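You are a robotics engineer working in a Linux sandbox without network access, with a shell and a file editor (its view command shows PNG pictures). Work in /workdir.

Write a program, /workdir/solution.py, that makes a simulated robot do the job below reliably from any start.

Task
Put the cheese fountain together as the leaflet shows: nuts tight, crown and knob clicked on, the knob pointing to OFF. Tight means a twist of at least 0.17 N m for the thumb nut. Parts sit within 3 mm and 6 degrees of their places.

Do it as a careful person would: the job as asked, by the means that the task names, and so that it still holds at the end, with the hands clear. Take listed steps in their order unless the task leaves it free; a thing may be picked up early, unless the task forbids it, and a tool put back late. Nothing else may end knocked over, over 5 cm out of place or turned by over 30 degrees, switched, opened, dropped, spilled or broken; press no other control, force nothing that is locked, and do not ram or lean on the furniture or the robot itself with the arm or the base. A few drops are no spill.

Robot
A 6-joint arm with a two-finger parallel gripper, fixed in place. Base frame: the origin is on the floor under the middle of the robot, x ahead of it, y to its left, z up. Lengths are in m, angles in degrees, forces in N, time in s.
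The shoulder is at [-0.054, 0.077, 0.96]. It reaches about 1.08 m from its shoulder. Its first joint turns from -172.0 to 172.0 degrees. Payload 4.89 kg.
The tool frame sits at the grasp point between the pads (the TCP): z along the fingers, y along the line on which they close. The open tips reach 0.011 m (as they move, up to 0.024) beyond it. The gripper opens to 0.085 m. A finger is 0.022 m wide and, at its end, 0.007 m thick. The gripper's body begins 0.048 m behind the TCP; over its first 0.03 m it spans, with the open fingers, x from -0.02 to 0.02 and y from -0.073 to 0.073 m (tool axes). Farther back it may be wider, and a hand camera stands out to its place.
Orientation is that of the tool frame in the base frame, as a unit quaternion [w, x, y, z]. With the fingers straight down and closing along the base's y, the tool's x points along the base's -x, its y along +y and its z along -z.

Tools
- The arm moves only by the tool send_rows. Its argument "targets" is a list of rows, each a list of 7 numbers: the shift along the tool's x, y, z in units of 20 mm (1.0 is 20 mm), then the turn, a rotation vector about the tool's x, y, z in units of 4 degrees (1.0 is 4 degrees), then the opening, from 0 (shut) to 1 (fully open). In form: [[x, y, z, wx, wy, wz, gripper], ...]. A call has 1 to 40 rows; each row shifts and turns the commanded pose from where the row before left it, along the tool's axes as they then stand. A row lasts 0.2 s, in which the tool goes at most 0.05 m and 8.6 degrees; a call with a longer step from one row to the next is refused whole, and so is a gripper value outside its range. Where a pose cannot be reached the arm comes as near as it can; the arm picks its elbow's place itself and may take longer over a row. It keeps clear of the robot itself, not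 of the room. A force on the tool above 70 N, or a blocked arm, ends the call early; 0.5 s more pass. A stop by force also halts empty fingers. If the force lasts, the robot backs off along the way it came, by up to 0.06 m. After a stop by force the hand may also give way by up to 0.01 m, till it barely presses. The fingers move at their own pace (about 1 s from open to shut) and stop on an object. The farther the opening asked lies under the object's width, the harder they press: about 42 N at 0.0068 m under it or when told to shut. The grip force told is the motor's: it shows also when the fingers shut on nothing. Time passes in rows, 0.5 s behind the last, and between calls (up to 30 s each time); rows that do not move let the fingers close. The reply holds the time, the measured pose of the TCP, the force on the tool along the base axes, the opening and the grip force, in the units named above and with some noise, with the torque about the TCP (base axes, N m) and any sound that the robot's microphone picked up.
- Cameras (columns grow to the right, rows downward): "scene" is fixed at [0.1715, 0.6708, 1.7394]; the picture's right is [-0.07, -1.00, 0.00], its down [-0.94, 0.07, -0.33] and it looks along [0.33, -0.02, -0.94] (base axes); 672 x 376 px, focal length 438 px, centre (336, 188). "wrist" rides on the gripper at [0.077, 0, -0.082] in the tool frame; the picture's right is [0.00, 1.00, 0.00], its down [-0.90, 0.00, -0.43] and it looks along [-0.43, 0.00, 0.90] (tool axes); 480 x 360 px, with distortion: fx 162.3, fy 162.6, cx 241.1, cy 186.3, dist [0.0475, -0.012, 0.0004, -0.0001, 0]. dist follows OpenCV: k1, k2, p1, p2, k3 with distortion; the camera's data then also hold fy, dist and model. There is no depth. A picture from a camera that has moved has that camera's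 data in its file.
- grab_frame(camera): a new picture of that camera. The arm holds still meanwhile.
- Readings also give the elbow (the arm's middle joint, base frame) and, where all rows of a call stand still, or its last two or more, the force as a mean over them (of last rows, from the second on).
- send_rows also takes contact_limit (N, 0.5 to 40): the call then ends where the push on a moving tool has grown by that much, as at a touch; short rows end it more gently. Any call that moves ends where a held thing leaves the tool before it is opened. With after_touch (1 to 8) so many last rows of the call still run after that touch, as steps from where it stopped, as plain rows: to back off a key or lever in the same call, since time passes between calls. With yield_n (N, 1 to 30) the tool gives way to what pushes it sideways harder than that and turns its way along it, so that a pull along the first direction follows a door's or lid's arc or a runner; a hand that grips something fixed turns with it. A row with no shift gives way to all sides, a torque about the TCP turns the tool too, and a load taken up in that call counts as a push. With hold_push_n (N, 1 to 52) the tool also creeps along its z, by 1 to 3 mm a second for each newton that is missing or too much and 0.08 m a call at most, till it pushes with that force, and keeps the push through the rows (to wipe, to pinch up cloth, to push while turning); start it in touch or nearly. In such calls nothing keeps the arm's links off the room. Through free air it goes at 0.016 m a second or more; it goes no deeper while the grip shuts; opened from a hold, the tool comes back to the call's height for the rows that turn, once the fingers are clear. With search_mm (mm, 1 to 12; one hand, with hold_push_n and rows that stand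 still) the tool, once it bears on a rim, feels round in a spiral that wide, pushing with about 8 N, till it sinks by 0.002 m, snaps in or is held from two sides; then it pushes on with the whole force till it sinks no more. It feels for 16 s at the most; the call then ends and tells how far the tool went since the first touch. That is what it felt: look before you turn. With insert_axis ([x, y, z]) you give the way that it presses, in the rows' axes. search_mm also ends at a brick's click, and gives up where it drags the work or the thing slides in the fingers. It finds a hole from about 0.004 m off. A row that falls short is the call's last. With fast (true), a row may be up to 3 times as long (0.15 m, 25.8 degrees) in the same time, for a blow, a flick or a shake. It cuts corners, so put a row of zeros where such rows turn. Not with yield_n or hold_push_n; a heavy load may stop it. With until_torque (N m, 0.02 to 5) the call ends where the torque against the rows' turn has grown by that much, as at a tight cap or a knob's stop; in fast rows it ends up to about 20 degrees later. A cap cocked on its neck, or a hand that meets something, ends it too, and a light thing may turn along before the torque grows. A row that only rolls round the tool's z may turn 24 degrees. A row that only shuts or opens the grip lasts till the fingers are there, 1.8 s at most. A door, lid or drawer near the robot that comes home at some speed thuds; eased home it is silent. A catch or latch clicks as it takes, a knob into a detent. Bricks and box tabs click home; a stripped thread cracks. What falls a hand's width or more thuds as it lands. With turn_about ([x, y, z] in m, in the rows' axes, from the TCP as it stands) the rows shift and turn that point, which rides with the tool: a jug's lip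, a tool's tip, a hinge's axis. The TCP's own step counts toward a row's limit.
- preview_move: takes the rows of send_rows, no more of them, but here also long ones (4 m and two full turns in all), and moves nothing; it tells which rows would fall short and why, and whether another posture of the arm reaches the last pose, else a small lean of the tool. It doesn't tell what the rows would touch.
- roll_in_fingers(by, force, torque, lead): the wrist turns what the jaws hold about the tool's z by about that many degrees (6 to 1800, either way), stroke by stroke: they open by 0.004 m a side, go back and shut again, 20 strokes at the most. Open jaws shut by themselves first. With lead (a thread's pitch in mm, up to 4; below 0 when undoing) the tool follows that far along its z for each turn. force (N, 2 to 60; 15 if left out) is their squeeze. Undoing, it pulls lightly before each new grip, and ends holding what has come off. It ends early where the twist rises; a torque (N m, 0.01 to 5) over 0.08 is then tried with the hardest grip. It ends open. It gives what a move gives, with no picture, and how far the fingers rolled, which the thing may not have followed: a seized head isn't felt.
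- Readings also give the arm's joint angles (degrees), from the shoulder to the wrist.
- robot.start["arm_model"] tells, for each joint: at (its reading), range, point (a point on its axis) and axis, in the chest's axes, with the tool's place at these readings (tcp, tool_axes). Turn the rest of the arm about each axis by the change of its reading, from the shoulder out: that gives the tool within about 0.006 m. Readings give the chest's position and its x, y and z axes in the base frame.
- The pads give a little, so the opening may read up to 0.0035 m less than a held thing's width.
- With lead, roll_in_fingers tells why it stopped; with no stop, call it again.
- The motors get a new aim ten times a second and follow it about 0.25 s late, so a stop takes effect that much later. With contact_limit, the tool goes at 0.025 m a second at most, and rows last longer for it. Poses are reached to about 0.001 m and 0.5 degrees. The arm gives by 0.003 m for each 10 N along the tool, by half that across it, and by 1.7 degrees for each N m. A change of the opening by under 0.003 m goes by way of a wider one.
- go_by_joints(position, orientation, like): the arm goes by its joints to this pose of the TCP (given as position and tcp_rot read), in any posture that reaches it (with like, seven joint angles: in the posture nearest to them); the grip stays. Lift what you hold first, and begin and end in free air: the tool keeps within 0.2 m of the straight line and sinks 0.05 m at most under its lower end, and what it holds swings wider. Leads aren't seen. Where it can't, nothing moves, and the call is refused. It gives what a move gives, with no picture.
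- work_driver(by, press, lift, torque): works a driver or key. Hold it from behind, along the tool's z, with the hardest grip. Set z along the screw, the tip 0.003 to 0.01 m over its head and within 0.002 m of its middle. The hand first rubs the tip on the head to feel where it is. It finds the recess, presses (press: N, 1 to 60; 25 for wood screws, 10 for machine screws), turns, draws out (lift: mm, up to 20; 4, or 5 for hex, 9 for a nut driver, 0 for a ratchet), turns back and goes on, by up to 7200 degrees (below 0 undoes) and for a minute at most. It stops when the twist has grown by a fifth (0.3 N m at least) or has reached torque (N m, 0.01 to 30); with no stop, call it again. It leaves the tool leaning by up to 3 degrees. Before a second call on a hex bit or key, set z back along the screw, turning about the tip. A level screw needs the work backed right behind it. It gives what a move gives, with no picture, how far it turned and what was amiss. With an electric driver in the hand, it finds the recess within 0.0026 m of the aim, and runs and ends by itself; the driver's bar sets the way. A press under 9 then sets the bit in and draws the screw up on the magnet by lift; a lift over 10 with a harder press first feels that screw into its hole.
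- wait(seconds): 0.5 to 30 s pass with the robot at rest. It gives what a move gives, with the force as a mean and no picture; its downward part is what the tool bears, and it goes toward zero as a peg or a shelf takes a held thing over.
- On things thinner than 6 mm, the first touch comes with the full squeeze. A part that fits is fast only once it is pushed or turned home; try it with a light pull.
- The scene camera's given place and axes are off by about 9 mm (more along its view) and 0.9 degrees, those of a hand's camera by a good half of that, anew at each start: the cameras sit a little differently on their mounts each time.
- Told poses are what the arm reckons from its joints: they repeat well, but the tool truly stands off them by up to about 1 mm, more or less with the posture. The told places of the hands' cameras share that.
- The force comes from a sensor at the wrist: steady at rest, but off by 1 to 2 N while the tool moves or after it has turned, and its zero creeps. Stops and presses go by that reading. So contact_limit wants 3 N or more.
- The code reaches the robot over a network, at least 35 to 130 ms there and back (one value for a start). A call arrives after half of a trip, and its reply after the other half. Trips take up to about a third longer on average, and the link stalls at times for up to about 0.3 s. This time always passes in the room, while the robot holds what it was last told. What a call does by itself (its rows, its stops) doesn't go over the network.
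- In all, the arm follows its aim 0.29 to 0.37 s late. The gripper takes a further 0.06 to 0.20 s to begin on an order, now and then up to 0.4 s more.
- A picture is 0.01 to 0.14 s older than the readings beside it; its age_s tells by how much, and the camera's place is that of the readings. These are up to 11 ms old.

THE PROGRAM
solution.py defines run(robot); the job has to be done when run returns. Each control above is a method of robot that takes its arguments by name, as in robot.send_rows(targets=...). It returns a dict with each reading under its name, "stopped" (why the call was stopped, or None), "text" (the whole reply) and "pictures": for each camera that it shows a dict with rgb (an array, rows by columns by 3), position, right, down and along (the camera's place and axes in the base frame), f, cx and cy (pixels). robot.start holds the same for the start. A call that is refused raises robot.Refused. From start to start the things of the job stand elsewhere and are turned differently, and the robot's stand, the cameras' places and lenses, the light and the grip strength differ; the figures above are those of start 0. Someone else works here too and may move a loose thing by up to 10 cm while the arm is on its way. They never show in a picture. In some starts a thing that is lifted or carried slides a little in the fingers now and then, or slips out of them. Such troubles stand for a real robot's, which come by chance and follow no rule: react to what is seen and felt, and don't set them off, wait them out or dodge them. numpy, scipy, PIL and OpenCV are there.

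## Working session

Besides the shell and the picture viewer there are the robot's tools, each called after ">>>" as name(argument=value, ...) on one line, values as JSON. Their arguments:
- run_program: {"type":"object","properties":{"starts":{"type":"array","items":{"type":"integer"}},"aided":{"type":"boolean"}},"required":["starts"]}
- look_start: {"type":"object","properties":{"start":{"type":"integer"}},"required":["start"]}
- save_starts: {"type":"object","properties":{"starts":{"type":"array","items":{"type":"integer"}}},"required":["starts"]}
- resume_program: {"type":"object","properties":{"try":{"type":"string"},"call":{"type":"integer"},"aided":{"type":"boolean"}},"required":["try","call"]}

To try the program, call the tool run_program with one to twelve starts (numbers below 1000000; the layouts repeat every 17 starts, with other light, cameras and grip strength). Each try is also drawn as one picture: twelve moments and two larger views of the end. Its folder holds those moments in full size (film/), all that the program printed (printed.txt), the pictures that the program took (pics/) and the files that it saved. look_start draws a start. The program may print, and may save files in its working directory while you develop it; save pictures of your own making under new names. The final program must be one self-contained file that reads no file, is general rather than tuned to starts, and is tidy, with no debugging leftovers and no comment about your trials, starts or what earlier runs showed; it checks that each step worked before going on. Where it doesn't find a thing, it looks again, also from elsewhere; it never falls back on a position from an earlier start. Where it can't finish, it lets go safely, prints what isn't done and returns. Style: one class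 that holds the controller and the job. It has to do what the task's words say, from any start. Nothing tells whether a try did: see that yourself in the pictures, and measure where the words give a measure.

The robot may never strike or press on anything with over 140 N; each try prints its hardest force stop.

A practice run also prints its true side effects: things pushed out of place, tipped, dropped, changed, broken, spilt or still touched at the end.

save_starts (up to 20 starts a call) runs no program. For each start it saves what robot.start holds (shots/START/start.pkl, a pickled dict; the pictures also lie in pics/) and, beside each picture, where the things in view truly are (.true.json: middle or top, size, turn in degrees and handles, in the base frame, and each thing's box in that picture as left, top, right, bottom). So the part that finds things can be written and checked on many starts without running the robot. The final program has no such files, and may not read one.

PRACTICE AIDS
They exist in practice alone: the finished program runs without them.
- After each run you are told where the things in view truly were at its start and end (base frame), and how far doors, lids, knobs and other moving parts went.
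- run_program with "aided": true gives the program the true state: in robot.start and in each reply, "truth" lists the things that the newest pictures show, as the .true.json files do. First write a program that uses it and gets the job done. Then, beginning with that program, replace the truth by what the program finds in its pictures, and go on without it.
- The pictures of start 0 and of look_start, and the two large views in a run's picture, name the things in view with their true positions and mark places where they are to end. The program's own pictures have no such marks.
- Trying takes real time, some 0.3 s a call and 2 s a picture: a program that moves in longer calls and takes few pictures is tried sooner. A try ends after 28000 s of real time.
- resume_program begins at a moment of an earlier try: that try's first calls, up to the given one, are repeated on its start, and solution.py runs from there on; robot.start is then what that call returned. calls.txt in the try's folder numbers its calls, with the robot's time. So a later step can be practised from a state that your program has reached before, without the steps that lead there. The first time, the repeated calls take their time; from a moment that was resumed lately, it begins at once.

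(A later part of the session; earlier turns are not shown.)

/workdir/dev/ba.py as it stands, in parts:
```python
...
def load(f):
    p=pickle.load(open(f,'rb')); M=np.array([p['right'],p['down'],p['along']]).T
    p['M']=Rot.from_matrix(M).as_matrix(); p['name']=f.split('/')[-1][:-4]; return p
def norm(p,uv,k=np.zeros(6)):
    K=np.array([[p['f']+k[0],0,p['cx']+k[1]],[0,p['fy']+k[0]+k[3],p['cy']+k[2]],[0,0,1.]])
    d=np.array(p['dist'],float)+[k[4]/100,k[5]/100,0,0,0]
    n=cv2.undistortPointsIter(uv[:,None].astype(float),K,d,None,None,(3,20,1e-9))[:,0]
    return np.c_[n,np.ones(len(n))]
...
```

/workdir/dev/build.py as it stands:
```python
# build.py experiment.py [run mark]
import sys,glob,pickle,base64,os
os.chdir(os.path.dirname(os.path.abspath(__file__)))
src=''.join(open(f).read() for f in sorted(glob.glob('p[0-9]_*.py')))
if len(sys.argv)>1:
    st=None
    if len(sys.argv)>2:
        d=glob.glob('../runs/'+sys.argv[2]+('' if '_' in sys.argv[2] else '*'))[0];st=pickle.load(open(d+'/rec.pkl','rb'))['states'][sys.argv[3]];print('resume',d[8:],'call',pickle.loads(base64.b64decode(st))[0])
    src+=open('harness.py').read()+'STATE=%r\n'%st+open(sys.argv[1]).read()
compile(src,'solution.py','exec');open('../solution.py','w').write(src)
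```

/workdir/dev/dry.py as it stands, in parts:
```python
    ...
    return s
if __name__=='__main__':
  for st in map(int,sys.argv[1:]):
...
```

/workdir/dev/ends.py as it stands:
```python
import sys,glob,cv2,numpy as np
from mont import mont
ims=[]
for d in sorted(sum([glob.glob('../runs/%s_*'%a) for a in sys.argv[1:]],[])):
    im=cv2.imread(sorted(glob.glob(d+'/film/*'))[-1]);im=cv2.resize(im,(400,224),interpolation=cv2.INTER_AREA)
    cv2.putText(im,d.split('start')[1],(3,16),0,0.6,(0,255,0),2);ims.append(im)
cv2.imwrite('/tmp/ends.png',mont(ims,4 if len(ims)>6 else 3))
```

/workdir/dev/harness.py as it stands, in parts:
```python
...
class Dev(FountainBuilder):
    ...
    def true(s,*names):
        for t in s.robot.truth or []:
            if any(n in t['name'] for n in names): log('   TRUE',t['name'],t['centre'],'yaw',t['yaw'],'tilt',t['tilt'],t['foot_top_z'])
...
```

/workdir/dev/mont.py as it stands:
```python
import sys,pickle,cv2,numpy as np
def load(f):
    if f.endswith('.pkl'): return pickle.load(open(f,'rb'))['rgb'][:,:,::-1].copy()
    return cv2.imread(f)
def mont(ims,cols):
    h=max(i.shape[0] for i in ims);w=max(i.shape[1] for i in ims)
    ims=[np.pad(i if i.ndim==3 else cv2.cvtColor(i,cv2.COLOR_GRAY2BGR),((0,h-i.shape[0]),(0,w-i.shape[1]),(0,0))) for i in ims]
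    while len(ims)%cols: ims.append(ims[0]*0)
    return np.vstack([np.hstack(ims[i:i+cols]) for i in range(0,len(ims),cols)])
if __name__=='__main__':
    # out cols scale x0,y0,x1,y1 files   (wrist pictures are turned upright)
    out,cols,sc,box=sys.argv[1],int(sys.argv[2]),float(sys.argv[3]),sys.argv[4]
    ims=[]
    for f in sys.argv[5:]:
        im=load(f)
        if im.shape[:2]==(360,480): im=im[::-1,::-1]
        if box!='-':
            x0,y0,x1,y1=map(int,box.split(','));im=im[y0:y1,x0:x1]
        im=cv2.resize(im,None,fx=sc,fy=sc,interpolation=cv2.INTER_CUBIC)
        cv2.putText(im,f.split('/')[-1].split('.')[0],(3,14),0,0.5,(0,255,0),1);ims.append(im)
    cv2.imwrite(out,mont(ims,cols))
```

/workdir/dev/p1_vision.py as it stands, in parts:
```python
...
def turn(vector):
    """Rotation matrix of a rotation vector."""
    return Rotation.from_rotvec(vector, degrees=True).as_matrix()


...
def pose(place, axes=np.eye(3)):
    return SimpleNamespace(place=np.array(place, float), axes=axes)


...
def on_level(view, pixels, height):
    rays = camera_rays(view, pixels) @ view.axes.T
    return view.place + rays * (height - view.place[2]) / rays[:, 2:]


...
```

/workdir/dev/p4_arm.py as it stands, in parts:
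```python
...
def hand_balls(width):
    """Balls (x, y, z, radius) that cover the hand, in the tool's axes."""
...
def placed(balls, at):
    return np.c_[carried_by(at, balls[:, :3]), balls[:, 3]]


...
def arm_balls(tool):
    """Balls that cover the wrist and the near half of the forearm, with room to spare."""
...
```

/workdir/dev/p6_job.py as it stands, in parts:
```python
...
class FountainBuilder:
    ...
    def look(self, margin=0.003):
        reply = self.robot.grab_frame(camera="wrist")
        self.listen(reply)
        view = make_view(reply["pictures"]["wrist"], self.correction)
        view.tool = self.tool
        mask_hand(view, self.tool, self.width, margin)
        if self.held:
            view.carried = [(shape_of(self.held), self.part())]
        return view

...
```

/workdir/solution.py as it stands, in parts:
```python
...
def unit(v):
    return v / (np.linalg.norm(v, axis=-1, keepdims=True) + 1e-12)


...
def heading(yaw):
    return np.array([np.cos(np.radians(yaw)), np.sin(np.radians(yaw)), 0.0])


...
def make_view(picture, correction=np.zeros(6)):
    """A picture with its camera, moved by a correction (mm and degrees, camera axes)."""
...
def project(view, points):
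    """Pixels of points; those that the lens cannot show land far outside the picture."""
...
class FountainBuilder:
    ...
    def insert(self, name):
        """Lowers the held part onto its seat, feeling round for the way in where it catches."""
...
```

>>> run_program(starts=[70012,81012,92013,103014,514025,925019])

```text
start 70012: the program ran to its end; ended at 1281 s after 524 calls; force stops 0; side effects: none; picture: runs/034_start70012/film.png
truly, at the start (base frame, m): fountain base middle [0.47, 0.75, 0.789], turned -45.0 degrees; auger middle [0.668, 0.566, 0.839], turned -36.0 degrees; fountain tower middle [0.711, 0.685, 0.824], turned -79.0 degrees; large fountain tier middle [0.364, 0.972, 0.758], turned 74.0 degrees; medium fountain tier middle [0.196, 0.793, 0.756], turned 138.0 degrees; small fountain tier middle [0.275, 0.7, 0.755], turned -42.0 degrees; auger bearing middle [0.491, 0.542, 0.757], turned 122.0 degrees; thumb nut middle [0.29, 0.872, 0.751], turned 133.0 degrees; thumb nut middle [0.413, 0.521, 0.751], turned -176.0 degrees; fountain crown middle [0.539, 0.598, 0.753], turned -46.0 degrees; heat knob middle [0.588, 0.482, 0.749], turned -173.0 degrees; hot dip cup middle [0.6, 0.38, 0.774], turned 5.0 degrees; mild dip cup middle [0.665, 0.438, 0.774], turned 105.0 degrees; tasting spoon middle [0.704, 0.308, 0.793], turned -45.0 degrees; tasting spoon middle [0.731, 0.281, 0.793], turned -45.0 degrees; mild dip cup middle [0.723, 0.507, 0.774], turned 55.0 degrees
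truly, at the end (base frame, m): fountain base middle [0.468, 0.75, 0.789], turned -45.0 degrees; fountain tower middle [0.486, 0.768, 0.894], turned -45.0 degrees; large fountain tier middle [0.486, 0.768, 0.868], turned 101.0 degrees; medium fountain tier middle [0.486, 0.768, 0.909], turned 123.0 degrees; small fountain tier middle [0.486, 0.768, 0.944], turned -51.0 degrees; auger bearing middle [0.485, 0.768, 0.99], turned 142.0 degrees; fountain crown middle [0.486, 0.768, 0.981], turned -37.0 degrees; heat knob middle [0.392, 0.674, 0.789], turned -45.0 degrees; auger rest middle [0.668, 0.566, 0.754], turned -36.0 degrees
truly, parts that move: mini oven timer dial turns from 0 (shut) to 270 (open) degrees: 0 at the start, 0 to 0 on the way, 0 at the end; mini oven temperature dial turns from 0 (shut) to 270 (open) degrees: 0 at the start, 0 to 0 on the way, 0 at the end
nut 2: it is not where it was
knob: the hand has no room at its seat
The fountain is together.

start 81012: the program ran to its end; ended at 1099 s after 460 calls; force stops 0; side effects: none; picture: runs/034_start81012/film.png
truly, at the start (base frame, m): fountain base middle [0.465, 0.741, 0.789], turned -45.0 degrees; auger middle [0.681, 0.573, 0.839], turned -39.0 degrees; fountain tower middle [0.769, 0.694, 0.824], turned 69.0 degrees; large fountain tier middle [0.359, 0.948, 0.758], turned 59.0 degrees; medium fountain tier middle [0.217, 0.818, 0.756], turned -50.0 degrees; small fountain tier middle [0.276, 0.714, 0.755], turned -45.0 degrees; auger bearing middle [0.448, 0.506, 0.757], turned 3.0 degrees; thumb nut middle [0.603, 0.655, 0.751], turned -79.0 degrees; thumb nut middle [0.6, 0.539, 0.751], turned 69.0 degrees; fountain crown middle [0.536, 0.566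, 0.753], turned 137.0 degrees; heat knob middle [0.381, 0.568, 0.749], turned -125.0 degrees; hot dip cup middle [0.6, 0.38, 0.774], turned 5.0 degrees; tasting spoon middle [0.704, 0.308, 0.793], turned -45.0 degrees; mild dip cup middle [0.665, 0.438, 0.774], turned 105.0 degrees; tasting spoon middle [0.731, 0.281, 0.793], turned -45.0 degrees
truly, at the end (base frame, m): fountain base middle [0.463, 0.741, 0.789], turned -44.0 degrees; fountain tower middle [0.481, 0.76, 0.894], turned 135.0 degrees; large fountain tier middle [0.481, 0.759, 0.869], turned 116.0 degrees; medium fountain tier middle [0.481, 0.759, 0.909], turned -64.0 degrees; small fountain tier middle [0.481, 0.759, 0.944], turned -41.0 degrees; auger bearing middle [0.481, 0.76, 0.99], turned 12.0 degrees; fountain crown middle [0.481, 0.76, 0.981], turned 153.0 degrees; heat knob middle [0.388, 0.664, 0.789], turned -44.0 degrees; fountain leaflet middle [0.629, 0.959, 0.873], turned -44.0 degrees
truly, parts that move: mini oven timer dial turns from 0 (shut) to 270 (open) degrees: 0 at the start, 0 to 0 on the way, 0 at the end; mini oven temperature dial turns from 0 (shut) to 270 (open) degrees: 0 at the start, 0 to 0 on the way, 0 at the end
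large tier: it is not where it was
The fountain is together.

start 92013: the program ran to its end; ended at 957 s after 377 calls; force stops 0; side effects: none; picture: runs/034_start92013/film.png
truly, at the start (base frame, m): fountain base middle [0.465, 0.67, 0.789], turned -45.0 degrees; auger middle [0.665, 0.483, 0.839], turned -48.0 degrees; fountain tower middle [0.694, 0.619, 0.824], turned -79.0 degrees; large fountain tier middle [0.378, 0.887, 0.758], turned -55.0 degrees; medium fountain tier middle [0.222, 0.759, 0.756], turned -52.0 degrees; small fountain tier middle [0.267, 0.631, 0.755], turned -44.0 degrees; auger bearing middle [0.539, 0.363, 0.757], turned 5.0 degrees; thumb nut middle [0.296, 0.549, 0.751], turned -93.0 degrees; thumb nut middle [0.395, 0.475, 0.751], turned 22.0 degrees; fountain crown middle [0.578, 0.559, 0.753], turned -43.0 degrees; heat knob middle [0.536, 0.488, 0.749], turned -100.0 degrees; hot dip cup middle [0.6, 0.31, 0.774], turned 5.0 degrees; mild dip cup middle [0.665, 0.367, 0.774], turned 105.0 degrees
truly, at the end (base frame, m): fountain base middle [0.462, 0.671, 0.789], turned -46.0 degrees; fountain tower middle [0.48, 0.689, 0.894], turned -46.0 degrees; large fountain tier middle [0.48, 0.689, 0.869], turned -23.0 degrees; medium fountain tier middle [0.48, 0.689, 0.908], turned -74.0 degrees; small fountain tier middle [0.48, 0.689, 0.944], turned -60.0 degrees; auger bearing middle [0.48, 0.69, 0.99], turned 32.0 degrees; fountain crown middle [0.48, 0.689, 0.981], turned -58.0 degrees; heat knob middle [0.385, 0.596, 0.789], turned -44.0 degrees; auger rest middle [0.665, 0.483, 0.754], turned -48.0 degrees
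truly, parts that move: mini oven timer dial turns from 0 (shut) to 270 (open) degrees: 0 at the start, 0 to 0 on the way, 0 at the end
The fountain is together.

start 103014: the program ran to its end; ended at 1046 s after 421 calls; force stops 0; side effects: none; picture: runs/034_start103014/film.png
truly, at the start (base frame, m): fountain base middle [0.536, 0.67, 0.789], turned -45.0 degrees; auger middle [0.65, 0.524, 0.839], turned -54.0 degrees; fountain tower middle [0.802, 0.622, 0.824], turned -169.0 degrees; large fountain tier middle [0.415, 0.869, 0.758], turned -150.0 degrees; medium fountain tier middle [0.238, 0.711, 0.756], turned -101.0 degrees; small fountain tier middle [0.351, 0.641, 0.755], turned -45.0 degrees; auger bearing middle [0.71, 0.482, 0.757], turned -30.0 degrees; thumb nut middle [0.409, 0.496, 0.751], turned 76.0 degrees; thumb nut middle [0.395, 0.563, 0.751], turned -155.0 degrees; fountain crown middle [0.587, 0.451, 0.753], turned -154.0 degrees; heat knob middle [0.54, 0.392, 0.749], turned 129.0 degrees
truly, at the end (base frame, m): fountain base middle [0.534, 0.67, 0.789], turned -44.0 degrees; fountain tower middle [0.551, 0.687, 0.894], turned 136.0 degrees; large fountain tier middle [0.551, 0.687, 0.869], turned -140.0 degrees; medium fountain tier middle [0.551, 0.687, 0.909], turned -127.0 degrees; small fountain tier middle [0.551, 0.687, 0.944], turned -53.0 degrees; auger bearing middle [0.551, 0.688, 0.99], turned -3.0 degrees; fountain crown middle [0.551, 0.687, 0.981], turned -144.0 degrees; heat knob middle [0.459, 0.592, 0.789], turned -43.0 degrees; auger rest middle [0.65, 0.524, 0.754], turned -54.0 degrees
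truly, parts that move: mini oven timer dial turns from 0 (shut) to 270 (open) degrees: 0 at the start, 0 to 0 on the way, 0 at the end; mini oven temperature dial turns from 0 (shut) to 270 (open) degrees: 0 at the start, 0 to 0 on the way, 0 at the end
The fountain is together.

start 514025: the program ran to its end; ended at 937 s after 385 calls; force stops 0; side effects: none; picture: runs/034_start514025/film.png
truly, at the start (base frame, m): fountain base middle [0.465, 0.67, 0.789], turned -45.0 degrees; auger middle [0.643, 0.469, 0.839], turned -46.0 degrees; fountain tower middle [0.735, 0.628, 0.824], turned -11.0 degrees; large fountain tier middle [0.358, 0.85, 0.758], turned 138.0 degrees; medium fountain tier middle [0.181, 0.727, 0.756], turned -75.0 degrees; small fountain tier middle [0.294, 0.621, 0.755], turned -42.0 degrees; auger bearing middle [0.579, 0.394, 0.757], turned 47.0 degrees; thumb nut middle [0.368, 0.512, 0.751], turned 72.0 degrees; thumb nut middle [0.51, 0.455, 0.751], turned -162.0 degrees; fountain crown middle [0.577, 0.522, 0.753], turned 74.0 degrees; heat knob middle [0.461, 0.41, 0.749], turned -56.0 degrees; hot dip cup middle [0.6, 0.31, 0.774], turned 5.0 degrees; auger rest middle [0.643, 0.469, 0.754], turned -46.0 degrees; mild dip cup middle [0.665, 0.367, 0.774], turned 105.0 degrees; mild dip cup middle [0.723, 0.437, 0.774], turned 55.0 degrees
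truly, at the end (base frame, m): fountain base middle [0.464, 0.67, 0.789], turned -45.0 degrees; fountain tower middle [0.481, 0.688, 0.894], turned -45.0 degrees; large fountain tier middle [0.481, 0.688, 0.868], turned 165.0 degrees; medium fountain tier middle [0.481, 0.688, 0.909], turned -96.0 degrees; small fountain tier middle [0.481, 0.688, 0.944], turned 3.0 degrees; auger bearing middle [0.481, 0.688, 0.99], turned 95.0 degrees; fountain crown middle [0.481, 0.688, 0.981], turned 83.0 degrees; heat knob middle [0.388, 0.594, 0.789], turned -45.0 degrees; auger rest middle [0.643, 0.469, 0.754], turned -46.0 degrees
truly, parts that move: mini oven timer dial turns from 0 (shut) to 270 (open) degrees: 0 at the start, 0 to 0 on the way, 0 at the end; mini oven temperature dial turns from 0 (shut) to 270 (open) degrees: 0 at the start, 0 to 0 on the way, 0 at the end
The fountain is together.

start 925019: the program ran to its end; ended at 1349 s after 519 calls; force stops 0; side effects: none; picture: runs/034_start925019/film.png
truly, at the start (base frame, m): fountain base middle [0.465, 0.67, 0.789], turned -45.0 degrees; auger middle [0.562, 0.527, 0.839], turned -42.0 degrees; fountain tower middle [0.708, 0.575, 0.824], turned -49.0 degrees; large fountain tier middle [0.363, 0.866, 0.758], turned -55.0 degrees; medium fountain tier middle [0.206, 0.757, 0.756], turned 50.0 degrees; small fountain tier middle [0.277, 0.607, 0.755], turned -48.0 degrees; auger bearing middle [0.734, 0.681, 0.757], turned -175.0 degrees; thumb nut middle [0.381, 0.484, 0.751], turned -131.0 degrees; thumb nut middle [0.485, 0.407, 0.751], turned -160.0 degrees; fountain crown middle [0.608, 0.43, 0.753], turned -140.0 degrees; heat knob middle [0.522, 0.47,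 0.749], turned -64.0 degrees; auger rest middle [0.562, 0.527, 0.754], turned -42.0 degrees
truly, at the end (base frame, m): fountain base middle [0.463, 0.67, 0.789], turned -45.0 degrees; fountain tower middle [0.48, 0.689, 0.894], turned -45.0 degrees; large fountain tier middle [0.48, 0.689, 0.869], turned -24.0 degrees; medium fountain tier middle [0.48, 0.689, 0.909], turned 28.0 degrees; small fountain tier middle [0.48, 0.689, 0.944], turned -57.0 degrees; auger bearing middle [0.48, 0.688, 0.99], turned -147.0 degrees; fountain crown middle [0.48, 0.689, 0.981], turned -107.0 degrees; heat knob middle [0.387, 0.594, 0.789], turned -45.0 degrees; auger rest middle [0.55, 0.531, 0.754], turned -41.0 degrees
tower: it slipped out of the fingers
large tier: it slipped out of the fingers
medium tier: it is not where it was
The fountain is together.
```

```bash
cd /workdir/dev; cmp ../solution.py final_v1.py && echo plain; python3 ends.py 034
```

```text
plain
```

View /tmp/ends.png

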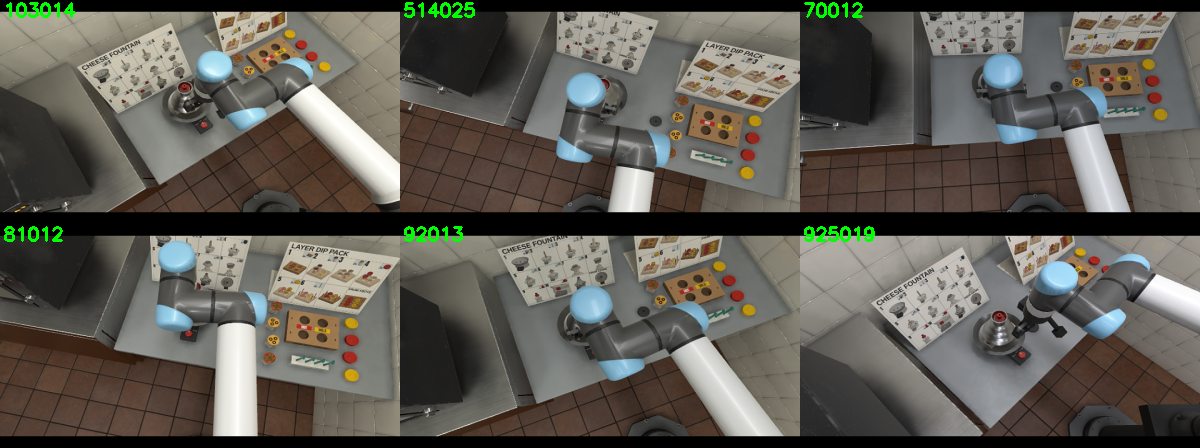

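```bash
cd /workdir; grep -v "is together" runs/0{28,29,31,32,34}_*/printed.txt | sed 's/runs.//; s/.printed.txt//'; grep -l "is together" runs/0{28,29,31,32,34}_*/printed.txt | wc -l; for d in runs/0{28,29,31,32,34}_*; do cmp -s $d/solution.py solution.py || echo differs $d; done
python3 - <<'E'
import glob,json,cv2,numpy as np,sys
sys.path.insert(0,'.');import solution as S
ax={'70012':(.486,.768),'81012':(.481,.76),'92013':(.48,.689),'103014':(.551,.687),'514025':(.481,.688),'925019':(.48,.689),
'1003':(.482,.759),'2041':(.48,.688),'3147':(.485,.776),'4253':(.48,.758),'5359':(.479,.759),'6465':(.447,.659)}
tiles=[]
for k,c in ax.items():
    d=glob.glob('runs/03[24]_start'+k)[0]
    for side in(-1,1):
        p=np.r_[c,0.824]+side*0.056*S.heading(45);best=None
        for f in sorted(glob.glob(d+'/pics/*wrist.json')):
            j=json.load(open(f));t=p-np.array(j['position'])
            if np.linalg.norm(t)<0.15 and S.unit(t)@np.array(j['along'])>0.97: best=f,j
        f,j=best;im=cv2.imread(f[:-4]+'png');j['rgb']=im;u,v=S.project(S.make_view(j),p).astype(int)
        t=cv2.resize(im[v-45:v+35,u-40:u+40],None,fx=2,fy=2,interpolation=cv2.INTER_CUBIC);cv2.putText(t,k,(2,14),0,.5,(0,255,0),1);tiles.append(t)
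cv2.imwrite('/tmp/nuts.png',np.vstack([np.hstack(tiles[i:i+8]) for i in(0,8,16)]))
d='runs/034_start925019';fs=sorted(glob.glob(d+'/pics/*wrist.png'))[17:29]
cv2.imwrite('/tmp/tw.png',np.vstack([np.hstack([cv2.resize(cv2.imread(f),(320,240),interpolation=cv2.INTER_AREA) for f in fs[i:i+4]]) for i in(0,4,8)]))
E
rm -rf __pycache__
```

```text
028_start107:small tier: it slipped out of the fingers
029_start206:large tier: it is not where it was
029_start210:large tier: it is not where it was
031_start318:large tier: it is not where it was
031_start318:bearing: it does not go onto its seat
032_start2041:large tier: it slipped out of the fingers
032_start2041:bearing: it slipped out of the fingers
032_start6465:base: it is nowhere to be seen
034_start70012:nut 2: it is not where it was
034_start70012:knob: the hand has no room at its seat
034_start81012:large tier: it is not where it was
034_start925019:tower: it slipped out of the fingers
034_start925019:large tier: it slipped out of the fingers
034_start925019:medium tier: it is not where it was
30Traceback (most recent call last):
  File "<stdin>", line 13, in <module>
TypeError: cannot unpack non-iterable NoneType object
```

View /tmp/nuts.png

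```text
The path /tmp/nuts.png does not exist. Please provide a valid path.
```

View /tmp/tw.png

```text
The path /tmp/tw.png does not exist. Please provide a valid path.
```

```bash
cd /workdir; python3 - <<'E'
import glob,json,cv2,numpy as np,sys
sys.path.insert(0,'.');import solution as S
ax={'70012':(.486,.768),'81012':(.481,.76),'92013':(.48,.689),'103014':(.551,.687),'514025':(.481,.688),'925019':(.48,.689),
'1003':(.482,.759),'2041':(.48,.688),'3147':(.485,.776),'4253':(.48,.758),'5359':(.479,.759),'6465':(.447,.659)}
tiles=[]
for k,c in ax.items():
    d=glob.glob('runs/03[24]_start'+k)[0]
    for side in(-1,1):
        p=np.r_[c,0.824]+side*0.056*S.heading(135);best=None
        for f in sorted(glob.glob(d+'/pics/*wrist.json')):
            j=json.load(open(f));t=p-np.array(j['position'])
            if np.linalg.norm(t)<0.15 and S.unit(t)@np.array(j['along'])>0.95: best=f,j
        f,j=best;im=cv2.imread(f[:-4]+'png');j['rgb']=im;u,v=S.project(S.make_view(j),p).astype(int)
        t=cv2.resize(im[v-45:v+35,u-40:u+40],None,fx=2,fy=2,interpolation=cv2.INTER_CUBIC);cv2.putText(t,k,(2,14),0,.5,(0,255,0),1);tiles.append(t)
cv2.imwrite('/tmp/nuts.png',np.vstack([np.hstack(tiles[i:i+8]) for i in(0,8,16)]))
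d='runs/034_start925019';fs=sorted(glob.glob(d+'/pics/*wrist.png'))[17:29]
cv2.imwrite('/tmp/tw.png',np.vstack([np.hstack([cv2.resize(cv2.imread(f),(320,240),interpolation=cv2.INTER_AREA) for f in fs[i:i+4]]) for i in(0,4,8)]))
E
rm -rf __pycache__
```

```text
(no output)
```

View /tmp/nuts.png

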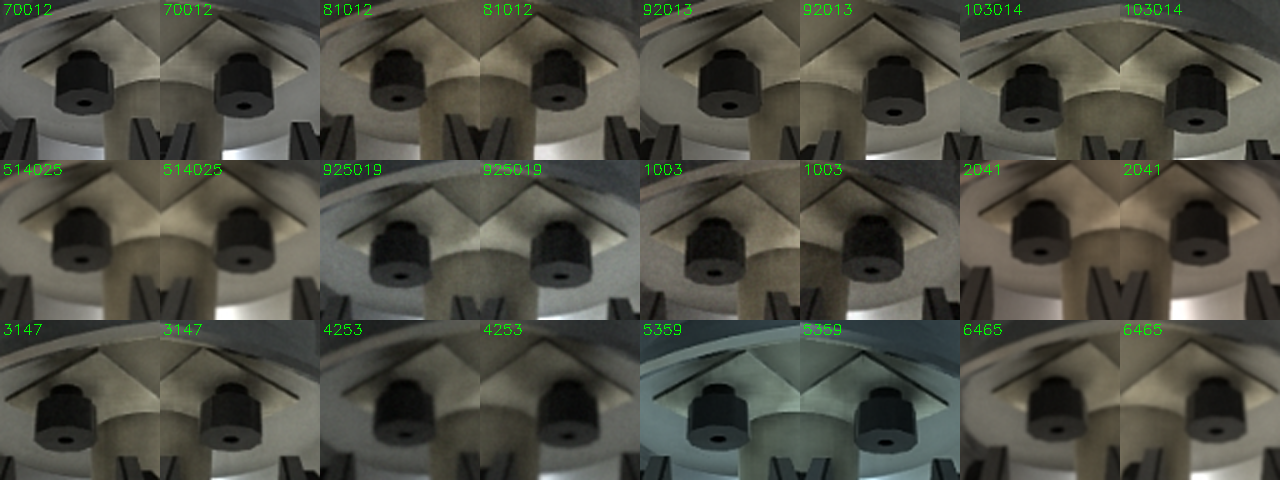

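View /tmp/tw.png

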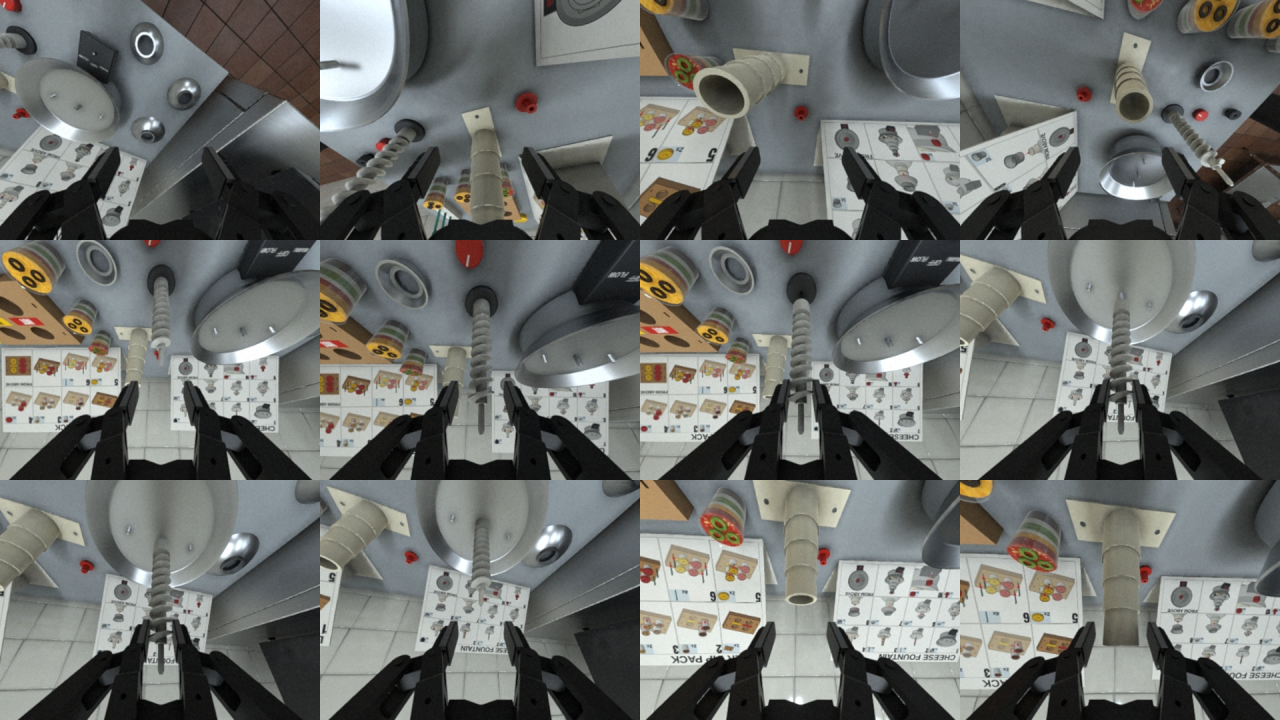

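```bash
cd /workdir; python3 - <<'E'
import glob,cv2,numpy as np
d='runs/034_start925019';fs=sorted(glob.glob(d+'/pics/*wrist.png'));fs=[fs[i] for i in (29,30,31,37,38,39,40,41)]
cv2.imwrite('/tmp/tw2.png',np.vstack([np.hstack([cv2.resize(cv2.imread(f),(320,240),interpolation=cv2.INTER_AREA) for f in fs[i:i+4]]) for i in(0,4)]))
E
cmp solution.py dev/final_v1.py && echo plain; grep -nE "open\(|truth|pickle|imwrite|sleep" solution.py
```

```text
plain
```

View /tmp/tw2.png

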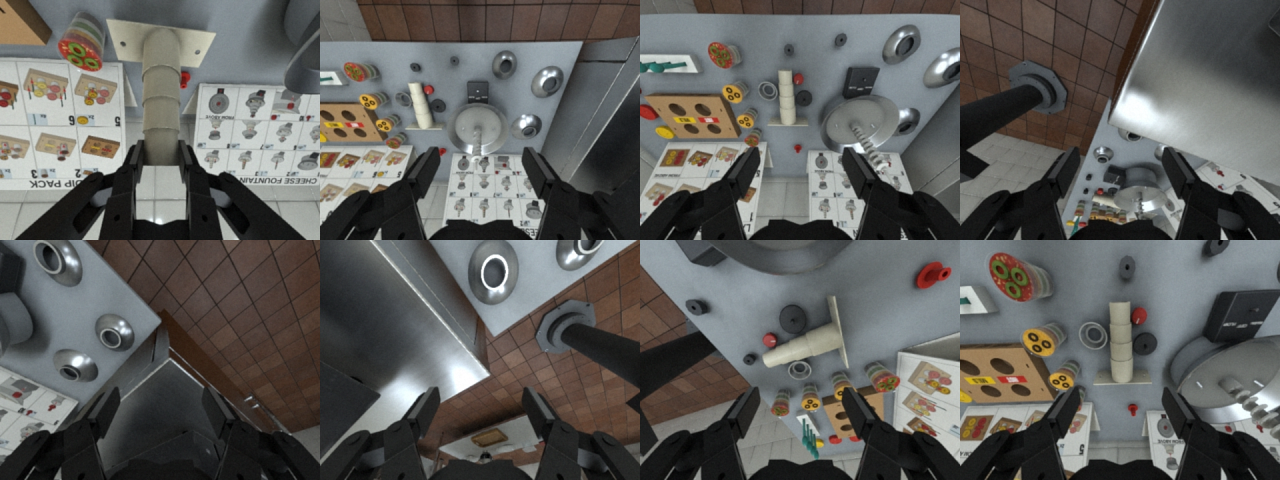

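```bash
cd /workdir; python3 - <<'E'
import glob,json,cv2,numpy as np,sys
sys.path.insert(0,'.');import solution as S
d='runs/034_start925019';fs=sorted(glob.glob(d+'/pics/*wrist.json'))
room=S.pose([.482,.688,.74],S.turn(45*S.UP))
for i in (37,38,39):
    j=json.load(open(fs[i]));ax=np.array([j['right'],j['down'],j['along']]).T
    ct=np.array([[0,1,0],[-.9,0,-.43],[-.43,0,.9]]).T;T=ax@np.linalg.inv(ct);p=np.array(j['position'])-T@[.077,0,-.082]
    tool=S.pose(p,T);b=S.placed(S.hand_balls(.085),tool);a=S.arm_balls(tool)
    for n,x in(('hand',b),('arm',a)):
        l=(x[:,:3]-room.place)@room.axes;k=(l[:,1]+x[:,3]).argmax();print(i,n,'tcp',((p-room.place)@room.axes).round(3),'leftmost',(l[k]+[0,x[k,3],0]).round(3))
import itertools
for f in sorted(glob.glob('shots/*/pics/*.true.json'))[:80]:
    t=json.load(open(f));t=t if isinstance(t,list) else t.get('things',t)
    b=[x for x in t if x['name']=='fountain base'];o=[x for x in t if 'oven' in x['name'] and 'dial' not in x['name']]
    if b and o: print(f,b[0]['centre'],b[0]['yaw'],o[0]);break
E
rm -rf __pycache__; ls shots | tr '\n' ' '; ls runs/034_start925019/film
```

```text
37 hand tcp [-0.242  0.352  0.236] leftmost [-0.276  0.459  0.318]
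37 arm tcp [-0.242  0.352  0.236] leftmost [-0.289  0.417  0.477]
38 hand tcp [-0.247  0.329  0.236] leftmost [-0.29   0.383  0.275]
38 arm tcp [-0.247  0.329  0.236] leftmost [-0.305  0.343  0.471]
39 hand tcp [-0.224  0.33   0.236] leftmost [-0.188  0.39   0.275]
39 arm tcp [-0.224  0.33   0.236] leftmost [-0.231  0.348  0.478]
0 1 10 11 12 13 14 15 16 2 3 4 5 6 7 8 9 00_0s.png
01_21s.png
02_126s.png
03_159s.png
04_201s.png
05_302s.png
06_443s.png
07_555s.png
08_689s.png
09_853s.png
10_1177s.png
11_1349s.png
```

View /workdir/runs/034_start925019/pics/000_scene.png

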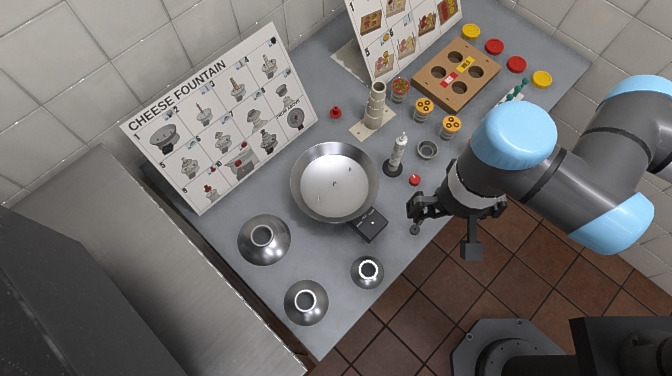

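```bash
cd /workdir; python3 - <<'E'
import glob,json,cv2,numpy as np,sys
sys.path.insert(0,'.');import solution as S
f='runs/032_start6465/pics/005_scene.png';j=json.load(open(f[:-3]+'json'));j['rgb']=cv2.imread(f);v=S.make_view(j)
room=S.pose([.467,.651,.74],S.turn(45*S.UP))
for z in(.88,.90,.92):
    print(z,((S.on_level(v,[(125,325),(100,142),(213,343),(160,64)],z)-room.place)@room.axes)[:,:2].round(3).tolist())
E
rm -rf __pycache__; grep -n "beyond = \|inward = -0.05" dev/p*.py
```

```text
0.88 [[-0.176, 0.506], [0.262, 0.509], [-0.264, 0.335], [0.439, 0.335]]
0.9 [[-0.179, 0.497], [0.25, 0.499], [-0.264, 0.329], [0.423, 0.329]]
0.92 [[-0.181, 0.487], [0.238, 0.489], [-0.264, 0.323], [0.407, 0.323]]
dev/p5_room.py:27:    beyond = [(0.29 - ahead, 0.28), (0.335 - left, 0.18), (left + 0.41, 0.08)]
dev/p6_job.py:173:        inward = -0.05 * (attempt % 3) * heading(bearing_of(self.home.place - ARM_AXIS))
```

```bash
cd /workdir/dev; sed -i 's/beyond = \[(0.29 - ahead, 0.28), (0.335 - left, 0.18), (left + 0.41, 0.08)\]/beyond = [(0.29 - ahead, 0.28), (0.335 - left, 0.18), (0.47 - left, 0.6), (left + 0.41, 0.08)]/' p5_room.py; python3 build.py; diff ../solution.py final_v1.py; cp ../solution.py final_v2.py; python3 -c "print([n%17 for n in (11008,22017,33009,44010,55028,66021,17003,17011,17025,17040,17058,17082)])"
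```

```text
744c744
<     beyond = [(0.29 - ahead, 0.28), (0.335 - left, 0.18), (0.47 - left, 0.6), (left + 0.41, 0.08)]
---
>     beyond = [(0.29 - ahead, 0.28), (0.335 - left, 0.18), (left + 0.41, 0.08)]
[9, 2, 12, 14, 16, 10, 3, 11, 8, 6, 7, 14]
```

>>> run_program(starts=[11008,22017,33009,44010,55028,66021])

```text
start 11008: the program ran to its end; ended at 900 s after 393 calls; force stops 0; side effects: none; picture: runs/035_start11008/film.png
truly, at the start (base frame, m): fountain base middle [0.465, 0.67, 0.789], turned -45.0 degrees; auger middle [0.665, 0.483, 0.839], turned -48.0 degrees; fountain tower middle [0.694, 0.619, 0.824], turned -79.0 degrees; large fountain tier middle [0.378, 0.887, 0.758], turned -55.0 degrees; medium fountain tier middle [0.222, 0.759, 0.756], turned -52.0 degrees; small fountain tier middle [0.267, 0.631, 0.755], turned -44.0 degrees; auger bearing middle [0.539, 0.363, 0.757], turned 5.0 degrees; thumb nut middle [0.296, 0.549, 0.751], turned -93.0 degrees; thumb nut middle [0.395, 0.475, 0.751], turned 22.0 degrees; fountain crown middle [0.578, 0.559, 0.753], turned -43.0 degrees; heat knob middle [0.536, 0.488, 0.749], turned -100.0 degrees; hot dip cup middle [0.6, 0.31, 0.774], turned 5.0 degrees; tasting spoon middle [0.704, 0.237, 0.793], turned -45.0 degrees; tasting spoon middle [0.731, 0.21, 0.793], turned -45.0 degrees; tasting spoon middle [0.757, 0.183, 0.793], turned -45.0 degrees
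truly, at the end (base frame, m): fountain base middle [0.464, 0.671, 0.789], turned -45.0 degrees; fountain tower middle [0.481, 0.689, 0.894], turned -45.0 degrees; large fountain tier middle [0.481, 0.689, 0.869], turned -28.0 degrees; medium fountain tier middle [0.481, 0.689, 0.908], turned -73.0 degrees; small fountain tier middle [0.481, 0.689, 0.944], turned -59.0 degrees; auger bearing middle [0.481, 0.689, 0.99], turned 33.0 degrees; fountain crown middle [0.481, 0.689, 0.981], turned -57.0 degrees; heat knob middle [0.388, 0.594, 0.789], turned -45.0 degrees; auger rest middle [0.665, 0.483, 0.754], turned -48.0 degrees
The fountain is together.

start 22017: the program ran to its end; ended at 1028 s after 433 calls; force stops 0; side effects: none; picture: runs/035_start22017/film.png
truly, at the start (base frame, m): fountain base middle [0.471, 0.757, 0.789], turned -43.0 degrees; auger middle [0.636, 0.573, 0.839], turned -40.0 degrees; fountain tower middle [0.752, 0.69, 0.824], turned -145.0 degrees; large fountain tier middle [0.365, 0.956, 0.758], turned -39.0 degrees; medium fountain tier middle [0.212, 0.817, 0.756], turned -51.0 degrees; small fountain tier middle [0.28, 0.711, 0.755], turned -45.0 degrees; auger bearing middle [0.561, 0.538, 0.757], turned 129.0 degrees; thumb nut middle [0.613, 0.483, 0.751], turned 42.0 degrees; thumb nut middle [0.506, 0.505, 0.751], turned 162.0 degrees; fountain crown middle [0.589, 0.634, 0.753], turned 134.0 degrees; heat knob middle [0.443, 0.493, 0.749], turned -14.0 degrees; hot dip cup middle [0.6, 0.38, 0.774], turned 5.0 degrees
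truly, at the end (base frame, m): fountain base middle [0.471, 0.756, 0.789], turned -42.0 degrees; fountain tower middle [0.487, 0.776, 0.894], turned 138.0 degrees; large fountain tier middle [0.487, 0.775, 0.868], turned -11.0 degrees; medium fountain tier middle [0.487, 0.776, 0.908], turned -68.0 degrees; small fountain tier middle [0.487, 0.776, 0.944], turned -57.0 degrees; auger bearing middle [0.487, 0.776, 0.99], turned 152.0 degrees; fountain crown middle [0.487, 0.776, 0.981], turned 135.0 degrees; heat knob middle [0.399, 0.677, 0.789], turned -41.0 degrees; auger rest middle [0.636, 0.573, 0.754], turned -40.0 degrees
truly, parts that move: mini oven timer dial turns from 0 (shut) to 270 (open) degrees: 0 at the start, 0 to 0 on the way, 0 at the end
The fountain is together.

start 33009: the program ran to its end; ended at 897 s after 375 calls; force stops 0; side effects: none; picture: runs/035_start33009/film.png
truly, at the start (base frame, m): fountain base middle [0.525, 0.623, 0.789], turned -49.0 degrees; auger middle [0.693, 0.392, 0.839], turned -69.0 degrees; fountain tower middle [0.814, 0.555, 0.824], turned -36.0 degrees; large fountain tier middle [0.431, 0.824, 0.758], turned 137.0 degrees; medium fountain tier middle [0.281, 0.711, 0.756], turned 105.0 degrees; small fountain tier middle [0.348, 0.558, 0.755], turned -53.0 degrees; auger bearing middle [0.728, 0.49, 0.757], turned 162.0 degrees; thumb nut middle [0.561, 0.359, 0.751], turned -7.0 degrees; thumb nut middle [0.658, 0.46, 0.751], turned -134.0 degrees; fountain crown middle [0.625, 0.321, 0.753], turned 110.0 degrees; heat knob middle [0.557, 0.443, 0.749], turned -140.0 degrees; mini oven timer dial middle [0.045, 0.863, 1.03], turned to 0.0 degrees (shut 0.0, open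 270.0)
truly, at the end (base frame, m): fountain base middle [0.523, 0.622, 0.789], turned -47.0 degrees; fountain tower middle [0.541, 0.638, 0.894], turned -47.0 degrees; large fountain tier middle [0.541, 0.638, 0.869], turned 156.0 degrees; medium fountain tier middle [0.541, 0.638, 0.909], turned 88.0 degrees; small fountain tier middle [0.541, 0.638, 0.944], turned -47.0 degrees; auger bearing middle [0.542, 0.639, 0.99], turned 180.0 degrees; fountain crown middle [0.541, 0.638, 0.981], turned 151.0 degrees; heat knob middle [0.444, 0.549, 0.789], turned -47.0 degrees; auger rest middle [0.693, 0.392, 0.754], turned -69.0 degrees
truly, parts that move: mini oven timer dial turns from 0 (shut) to 270 (open) degrees: 0 at the start, 0 to 0 on the way, 0 at the end
The fountain is together.

start 44010: the program ran to its end; ended at 1672 s after 831 calls; force stops 0; side effects: none; picture: runs/035_start44010/film.png
truly, at the start (base frame, m): fountain base middle [0.373, 0.7, 0.789], turned -45.0 degrees; auger middle [0.485, 0.497, 0.839], turned -10.0 degrees; fountain tower middle [0.529, 0.64, 0.824], turned 44.0 degrees; large fountain tier middle [0.245, 0.907, 0.758], turned -45.0 degrees; medium fountain tier middle [0.144, 0.804, 0.756], turned -45.0 degrees; small fountain tier middle [0.174, 0.652, 0.755], turned -36.0 degrees; auger bearing middle [0.433, 0.399, 0.757], turned -133.0 degrees; thumb nut middle [0.265, 0.564, 0.751], turned 109.0 degrees; thumb nut middle [0.079, 0.727, 0.751], turned 79.0 degrees; fountain crown middle [0.297, 0.468, 0.753], turned -64.0 degrees; heat knob middle [0.371, 0.431, 0.749], turned -168.0 degrees; auger rest middle [0.485, 0.497, 0.754], turned -10.0 degrees
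truly, at the end (base frame, m): 
truly, parts that move: mini oven timer dial turns from 0 (shut) to 270 (open) degrees: 0 at the start, 0 to 0 on the way, 0 at the end; mini oven temperature dial turns from 0 (shut) to 270 (open) degrees: 0 at the start, 0 to 0 on the way, 0 at the end
knob: it slipped out of the fingers
knob: it does not go onto its seat
knob: the hand has no room at its seat
knob: the hand has no room at its seat
knob: it does not go onto its seat
knob: the hand has no room at its seat
knob: it does not go onto its seat
knob: the hand has no room at its seat
Not done: knob

start 55028: the program ran to its end; ended at 1508 s after 604 calls; force stops 0; side effects: none; picture: runs/035_start55028/film.png
truly, at the start (base frame, m): fountain base middle [0.36, 0.65, 0.789], turned -46.0 degrees; auger middle [0.529, 0.426, 0.839], turned -63.0 degrees; fountain tower middle [0.639, 0.561, 0.824], turned -111.0 degrees; large fountain tier middle [0.261, 0.841, 0.758], turned -36.0 degrees; medium fountain tier middle [0.111, 0.73, 0.756], turned -44.0 degrees; small fountain tier middle [0.218, 0.545, 0.755], turned -44.0 degrees; auger bearing middle [0.523, 0.574, 0.757], turned -141.0 degrees; thumb nut middle [0.393, 0.457, 0.751], turned 167.0 degrees; thumb nut middle [0.325, 0.44, 0.751], turned -138.0 degrees; fountain crown middle [0.47, 0.494, 0.753], turned -62.0 degrees; heat knob middle [0.445, 0.387, 0.749], turned 117.0 degrees; hot dip cup middle [0.494, 0.274, 0.774], turned 5.0 degrees; auger rest middle [0.529, 0.426, 0.754], turned -63.0 degrees; mild dip cup middle [0.559, 0.332, 0.774], turned 105.0 degrees; mild dip cup middle [0.617, 0.401, 0.774], turned 55.0 degrees
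truly, at the end (base frame, m): fountain base middle [0.358, 0.651, 0.789], turned -46.0 degrees; fountain tower middle [0.375, 0.669, 0.894], turned -46.0 degrees; large fountain tier middle [0.375, 0.669, 0.869], turned -2.0 degrees; medium fountain tier middle [0.375, 0.669, 0.909], turned -66.0 degrees; small fountain tier middle [0.375, 0.669, 0.944], turned -33.0 degrees; auger bearing middle [0.376, 0.67, 0.99], turned -169.0 degrees; fountain crown middle [0.375, 0.669, 0.981], turned -42.0 degrees; heat knob middle [0.389, 0.46, 0.749], turned -17.0 degrees; auger rest middle [0.529, 0.426, 0.754], turned -63.0 degrees
knob: it slipped out of the fingers
knob: the hand has no room at its seat
knob: the hand has no room at its seat
knob: the hand has no room at its seat
knob: the hand has no room at its seat
knob: the hand has no room at its seat
knob: the hand has no room at its seat
knob: the hand has no room at its seat
Not done: knob

start 66021: the program ran to its end; ended at 1067 s after 470 calls; force stops 0; side effects: none; picture: runs/035_start66021/film.png
truly, at the start (base frame, m): fountain base middle [0.488, 0.746, 0.789], turned -48.0 degrees; auger middle [0.671, 0.615, 0.839], turned -48.0 degrees; fountain tower middle [0.766, 0.714, 0.824], turned -148.0 degrees; large fountain tier middle [0.338, 0.903, 0.758], turned -44.0 degrees; medium fountain tier middle [0.185, 0.812, 0.756], turned -165.0 degrees; small fountain tier middle [0.26, 0.697, 0.755], turned -46.0 degrees; auger bearing middle [0.347, 0.601, 0.757], turned 82.0 degrees; thumb nut middle [0.619, 0.667, 0.751], turned -117.0 degrees; thumb nut middle [0.494, 0.495, 0.751], turned 140.0 degrees; fountain crown middle [0.562, 0.571, 0.753], turned 73.0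 degrees; heat knob middle [0.533, 0.448, 0.749], turned 76.0 degrees
truly, at the end (base frame, m): fountain base middle [0.487, 0.745, 0.789], turned -47.0 degrees; fountain tower middle [0.506, 0.761, 0.894], turned 133.0 degrees; large fountain tier middle [0.506, 0.761, 0.869], turned -55.0 degrees; medium fountain tier middle [0.506, 0.761, 0.909], turned 172.0 degrees; small fountain tier middle [0.506, 0.761, 0.944], turned -62.0 degrees; auger bearing middle [0.506, 0.762, 0.99], turned 89.0 degrees; fountain crown middle [0.506, 0.761, 0.981], turned 83.0 degrees; heat knob middle [0.408, 0.672, 0.789], turned -47.0 degrees; auger rest middle [0.671, 0.615, 0.754], turned -48.0 degrees
truly, parts that move: mini oven timer dial turns from 0 (shut) to 270 (open) degrees: 0 at the start, 0 to 0 on the way, 0 at the end; mini oven temperature dial turns from 0 (shut) to 270 (open) degrees: 0 at the start, 0 to 0 on the way, 0 at the end
The fountain is together.
```

```bash
cd /workdir; cat > dev/pc.py <<'E'
# pc.py RUN first [n] [crop]: montage of the program's pictures from a call on
import re,glob,cv2,numpy as np,json,sys
def table(run):
    d='/workdir/runs/'+run
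    calls=[l.split() for l in open(d+'/calls.txt')]
    g=[int(c[0]) for c in calls if c[3]=='grab_frame']
    pics=sorted(glob.glob(d+'/pics/*.png'),key=lambda f:int(f.split('/')[-1].split('_')[0]))[-len(g):]
    return dict(zip(g,pics))
if __name__=='__main__':
    m=table(sys.argv[1]);n=int(sys.argv[3]);tiles=[]
    for c in [c for c in m if c>=int(sys.argv[2])]:
        j=json.load(open(m[c][:-3]+'json'))
        if j['position'][2]>1.0: continue
        t=cv2.resize(cv2.imread(m[c])[140:300,160:320],(213,213),interpolation=cv2.INTER_CUBIC)
        cv2.putText(t,'%d z%.0f'%(c,j['position'][2]*1000),(4,14),0,0.5,(0,255,0),1);tiles.append(t)
        if len(tiles)==n: break
    tiles+=[tiles[0]*0]*(-len(tiles)%6)
    cv2.imwrite(sys.argv[4] if len(sys.argv)>4 else '/tmp/pc.png',np.vstack([np.hstack(tiles[i:i+6]) for i in range(0,len(tiles),6)]))
E
python3 dev/pc.py 035_start55028 365 24 /tmp/k1.png; python3 dev/pc.py 035_start44010 365 24 /tmp/k2.png
```

```text
(no output)
```

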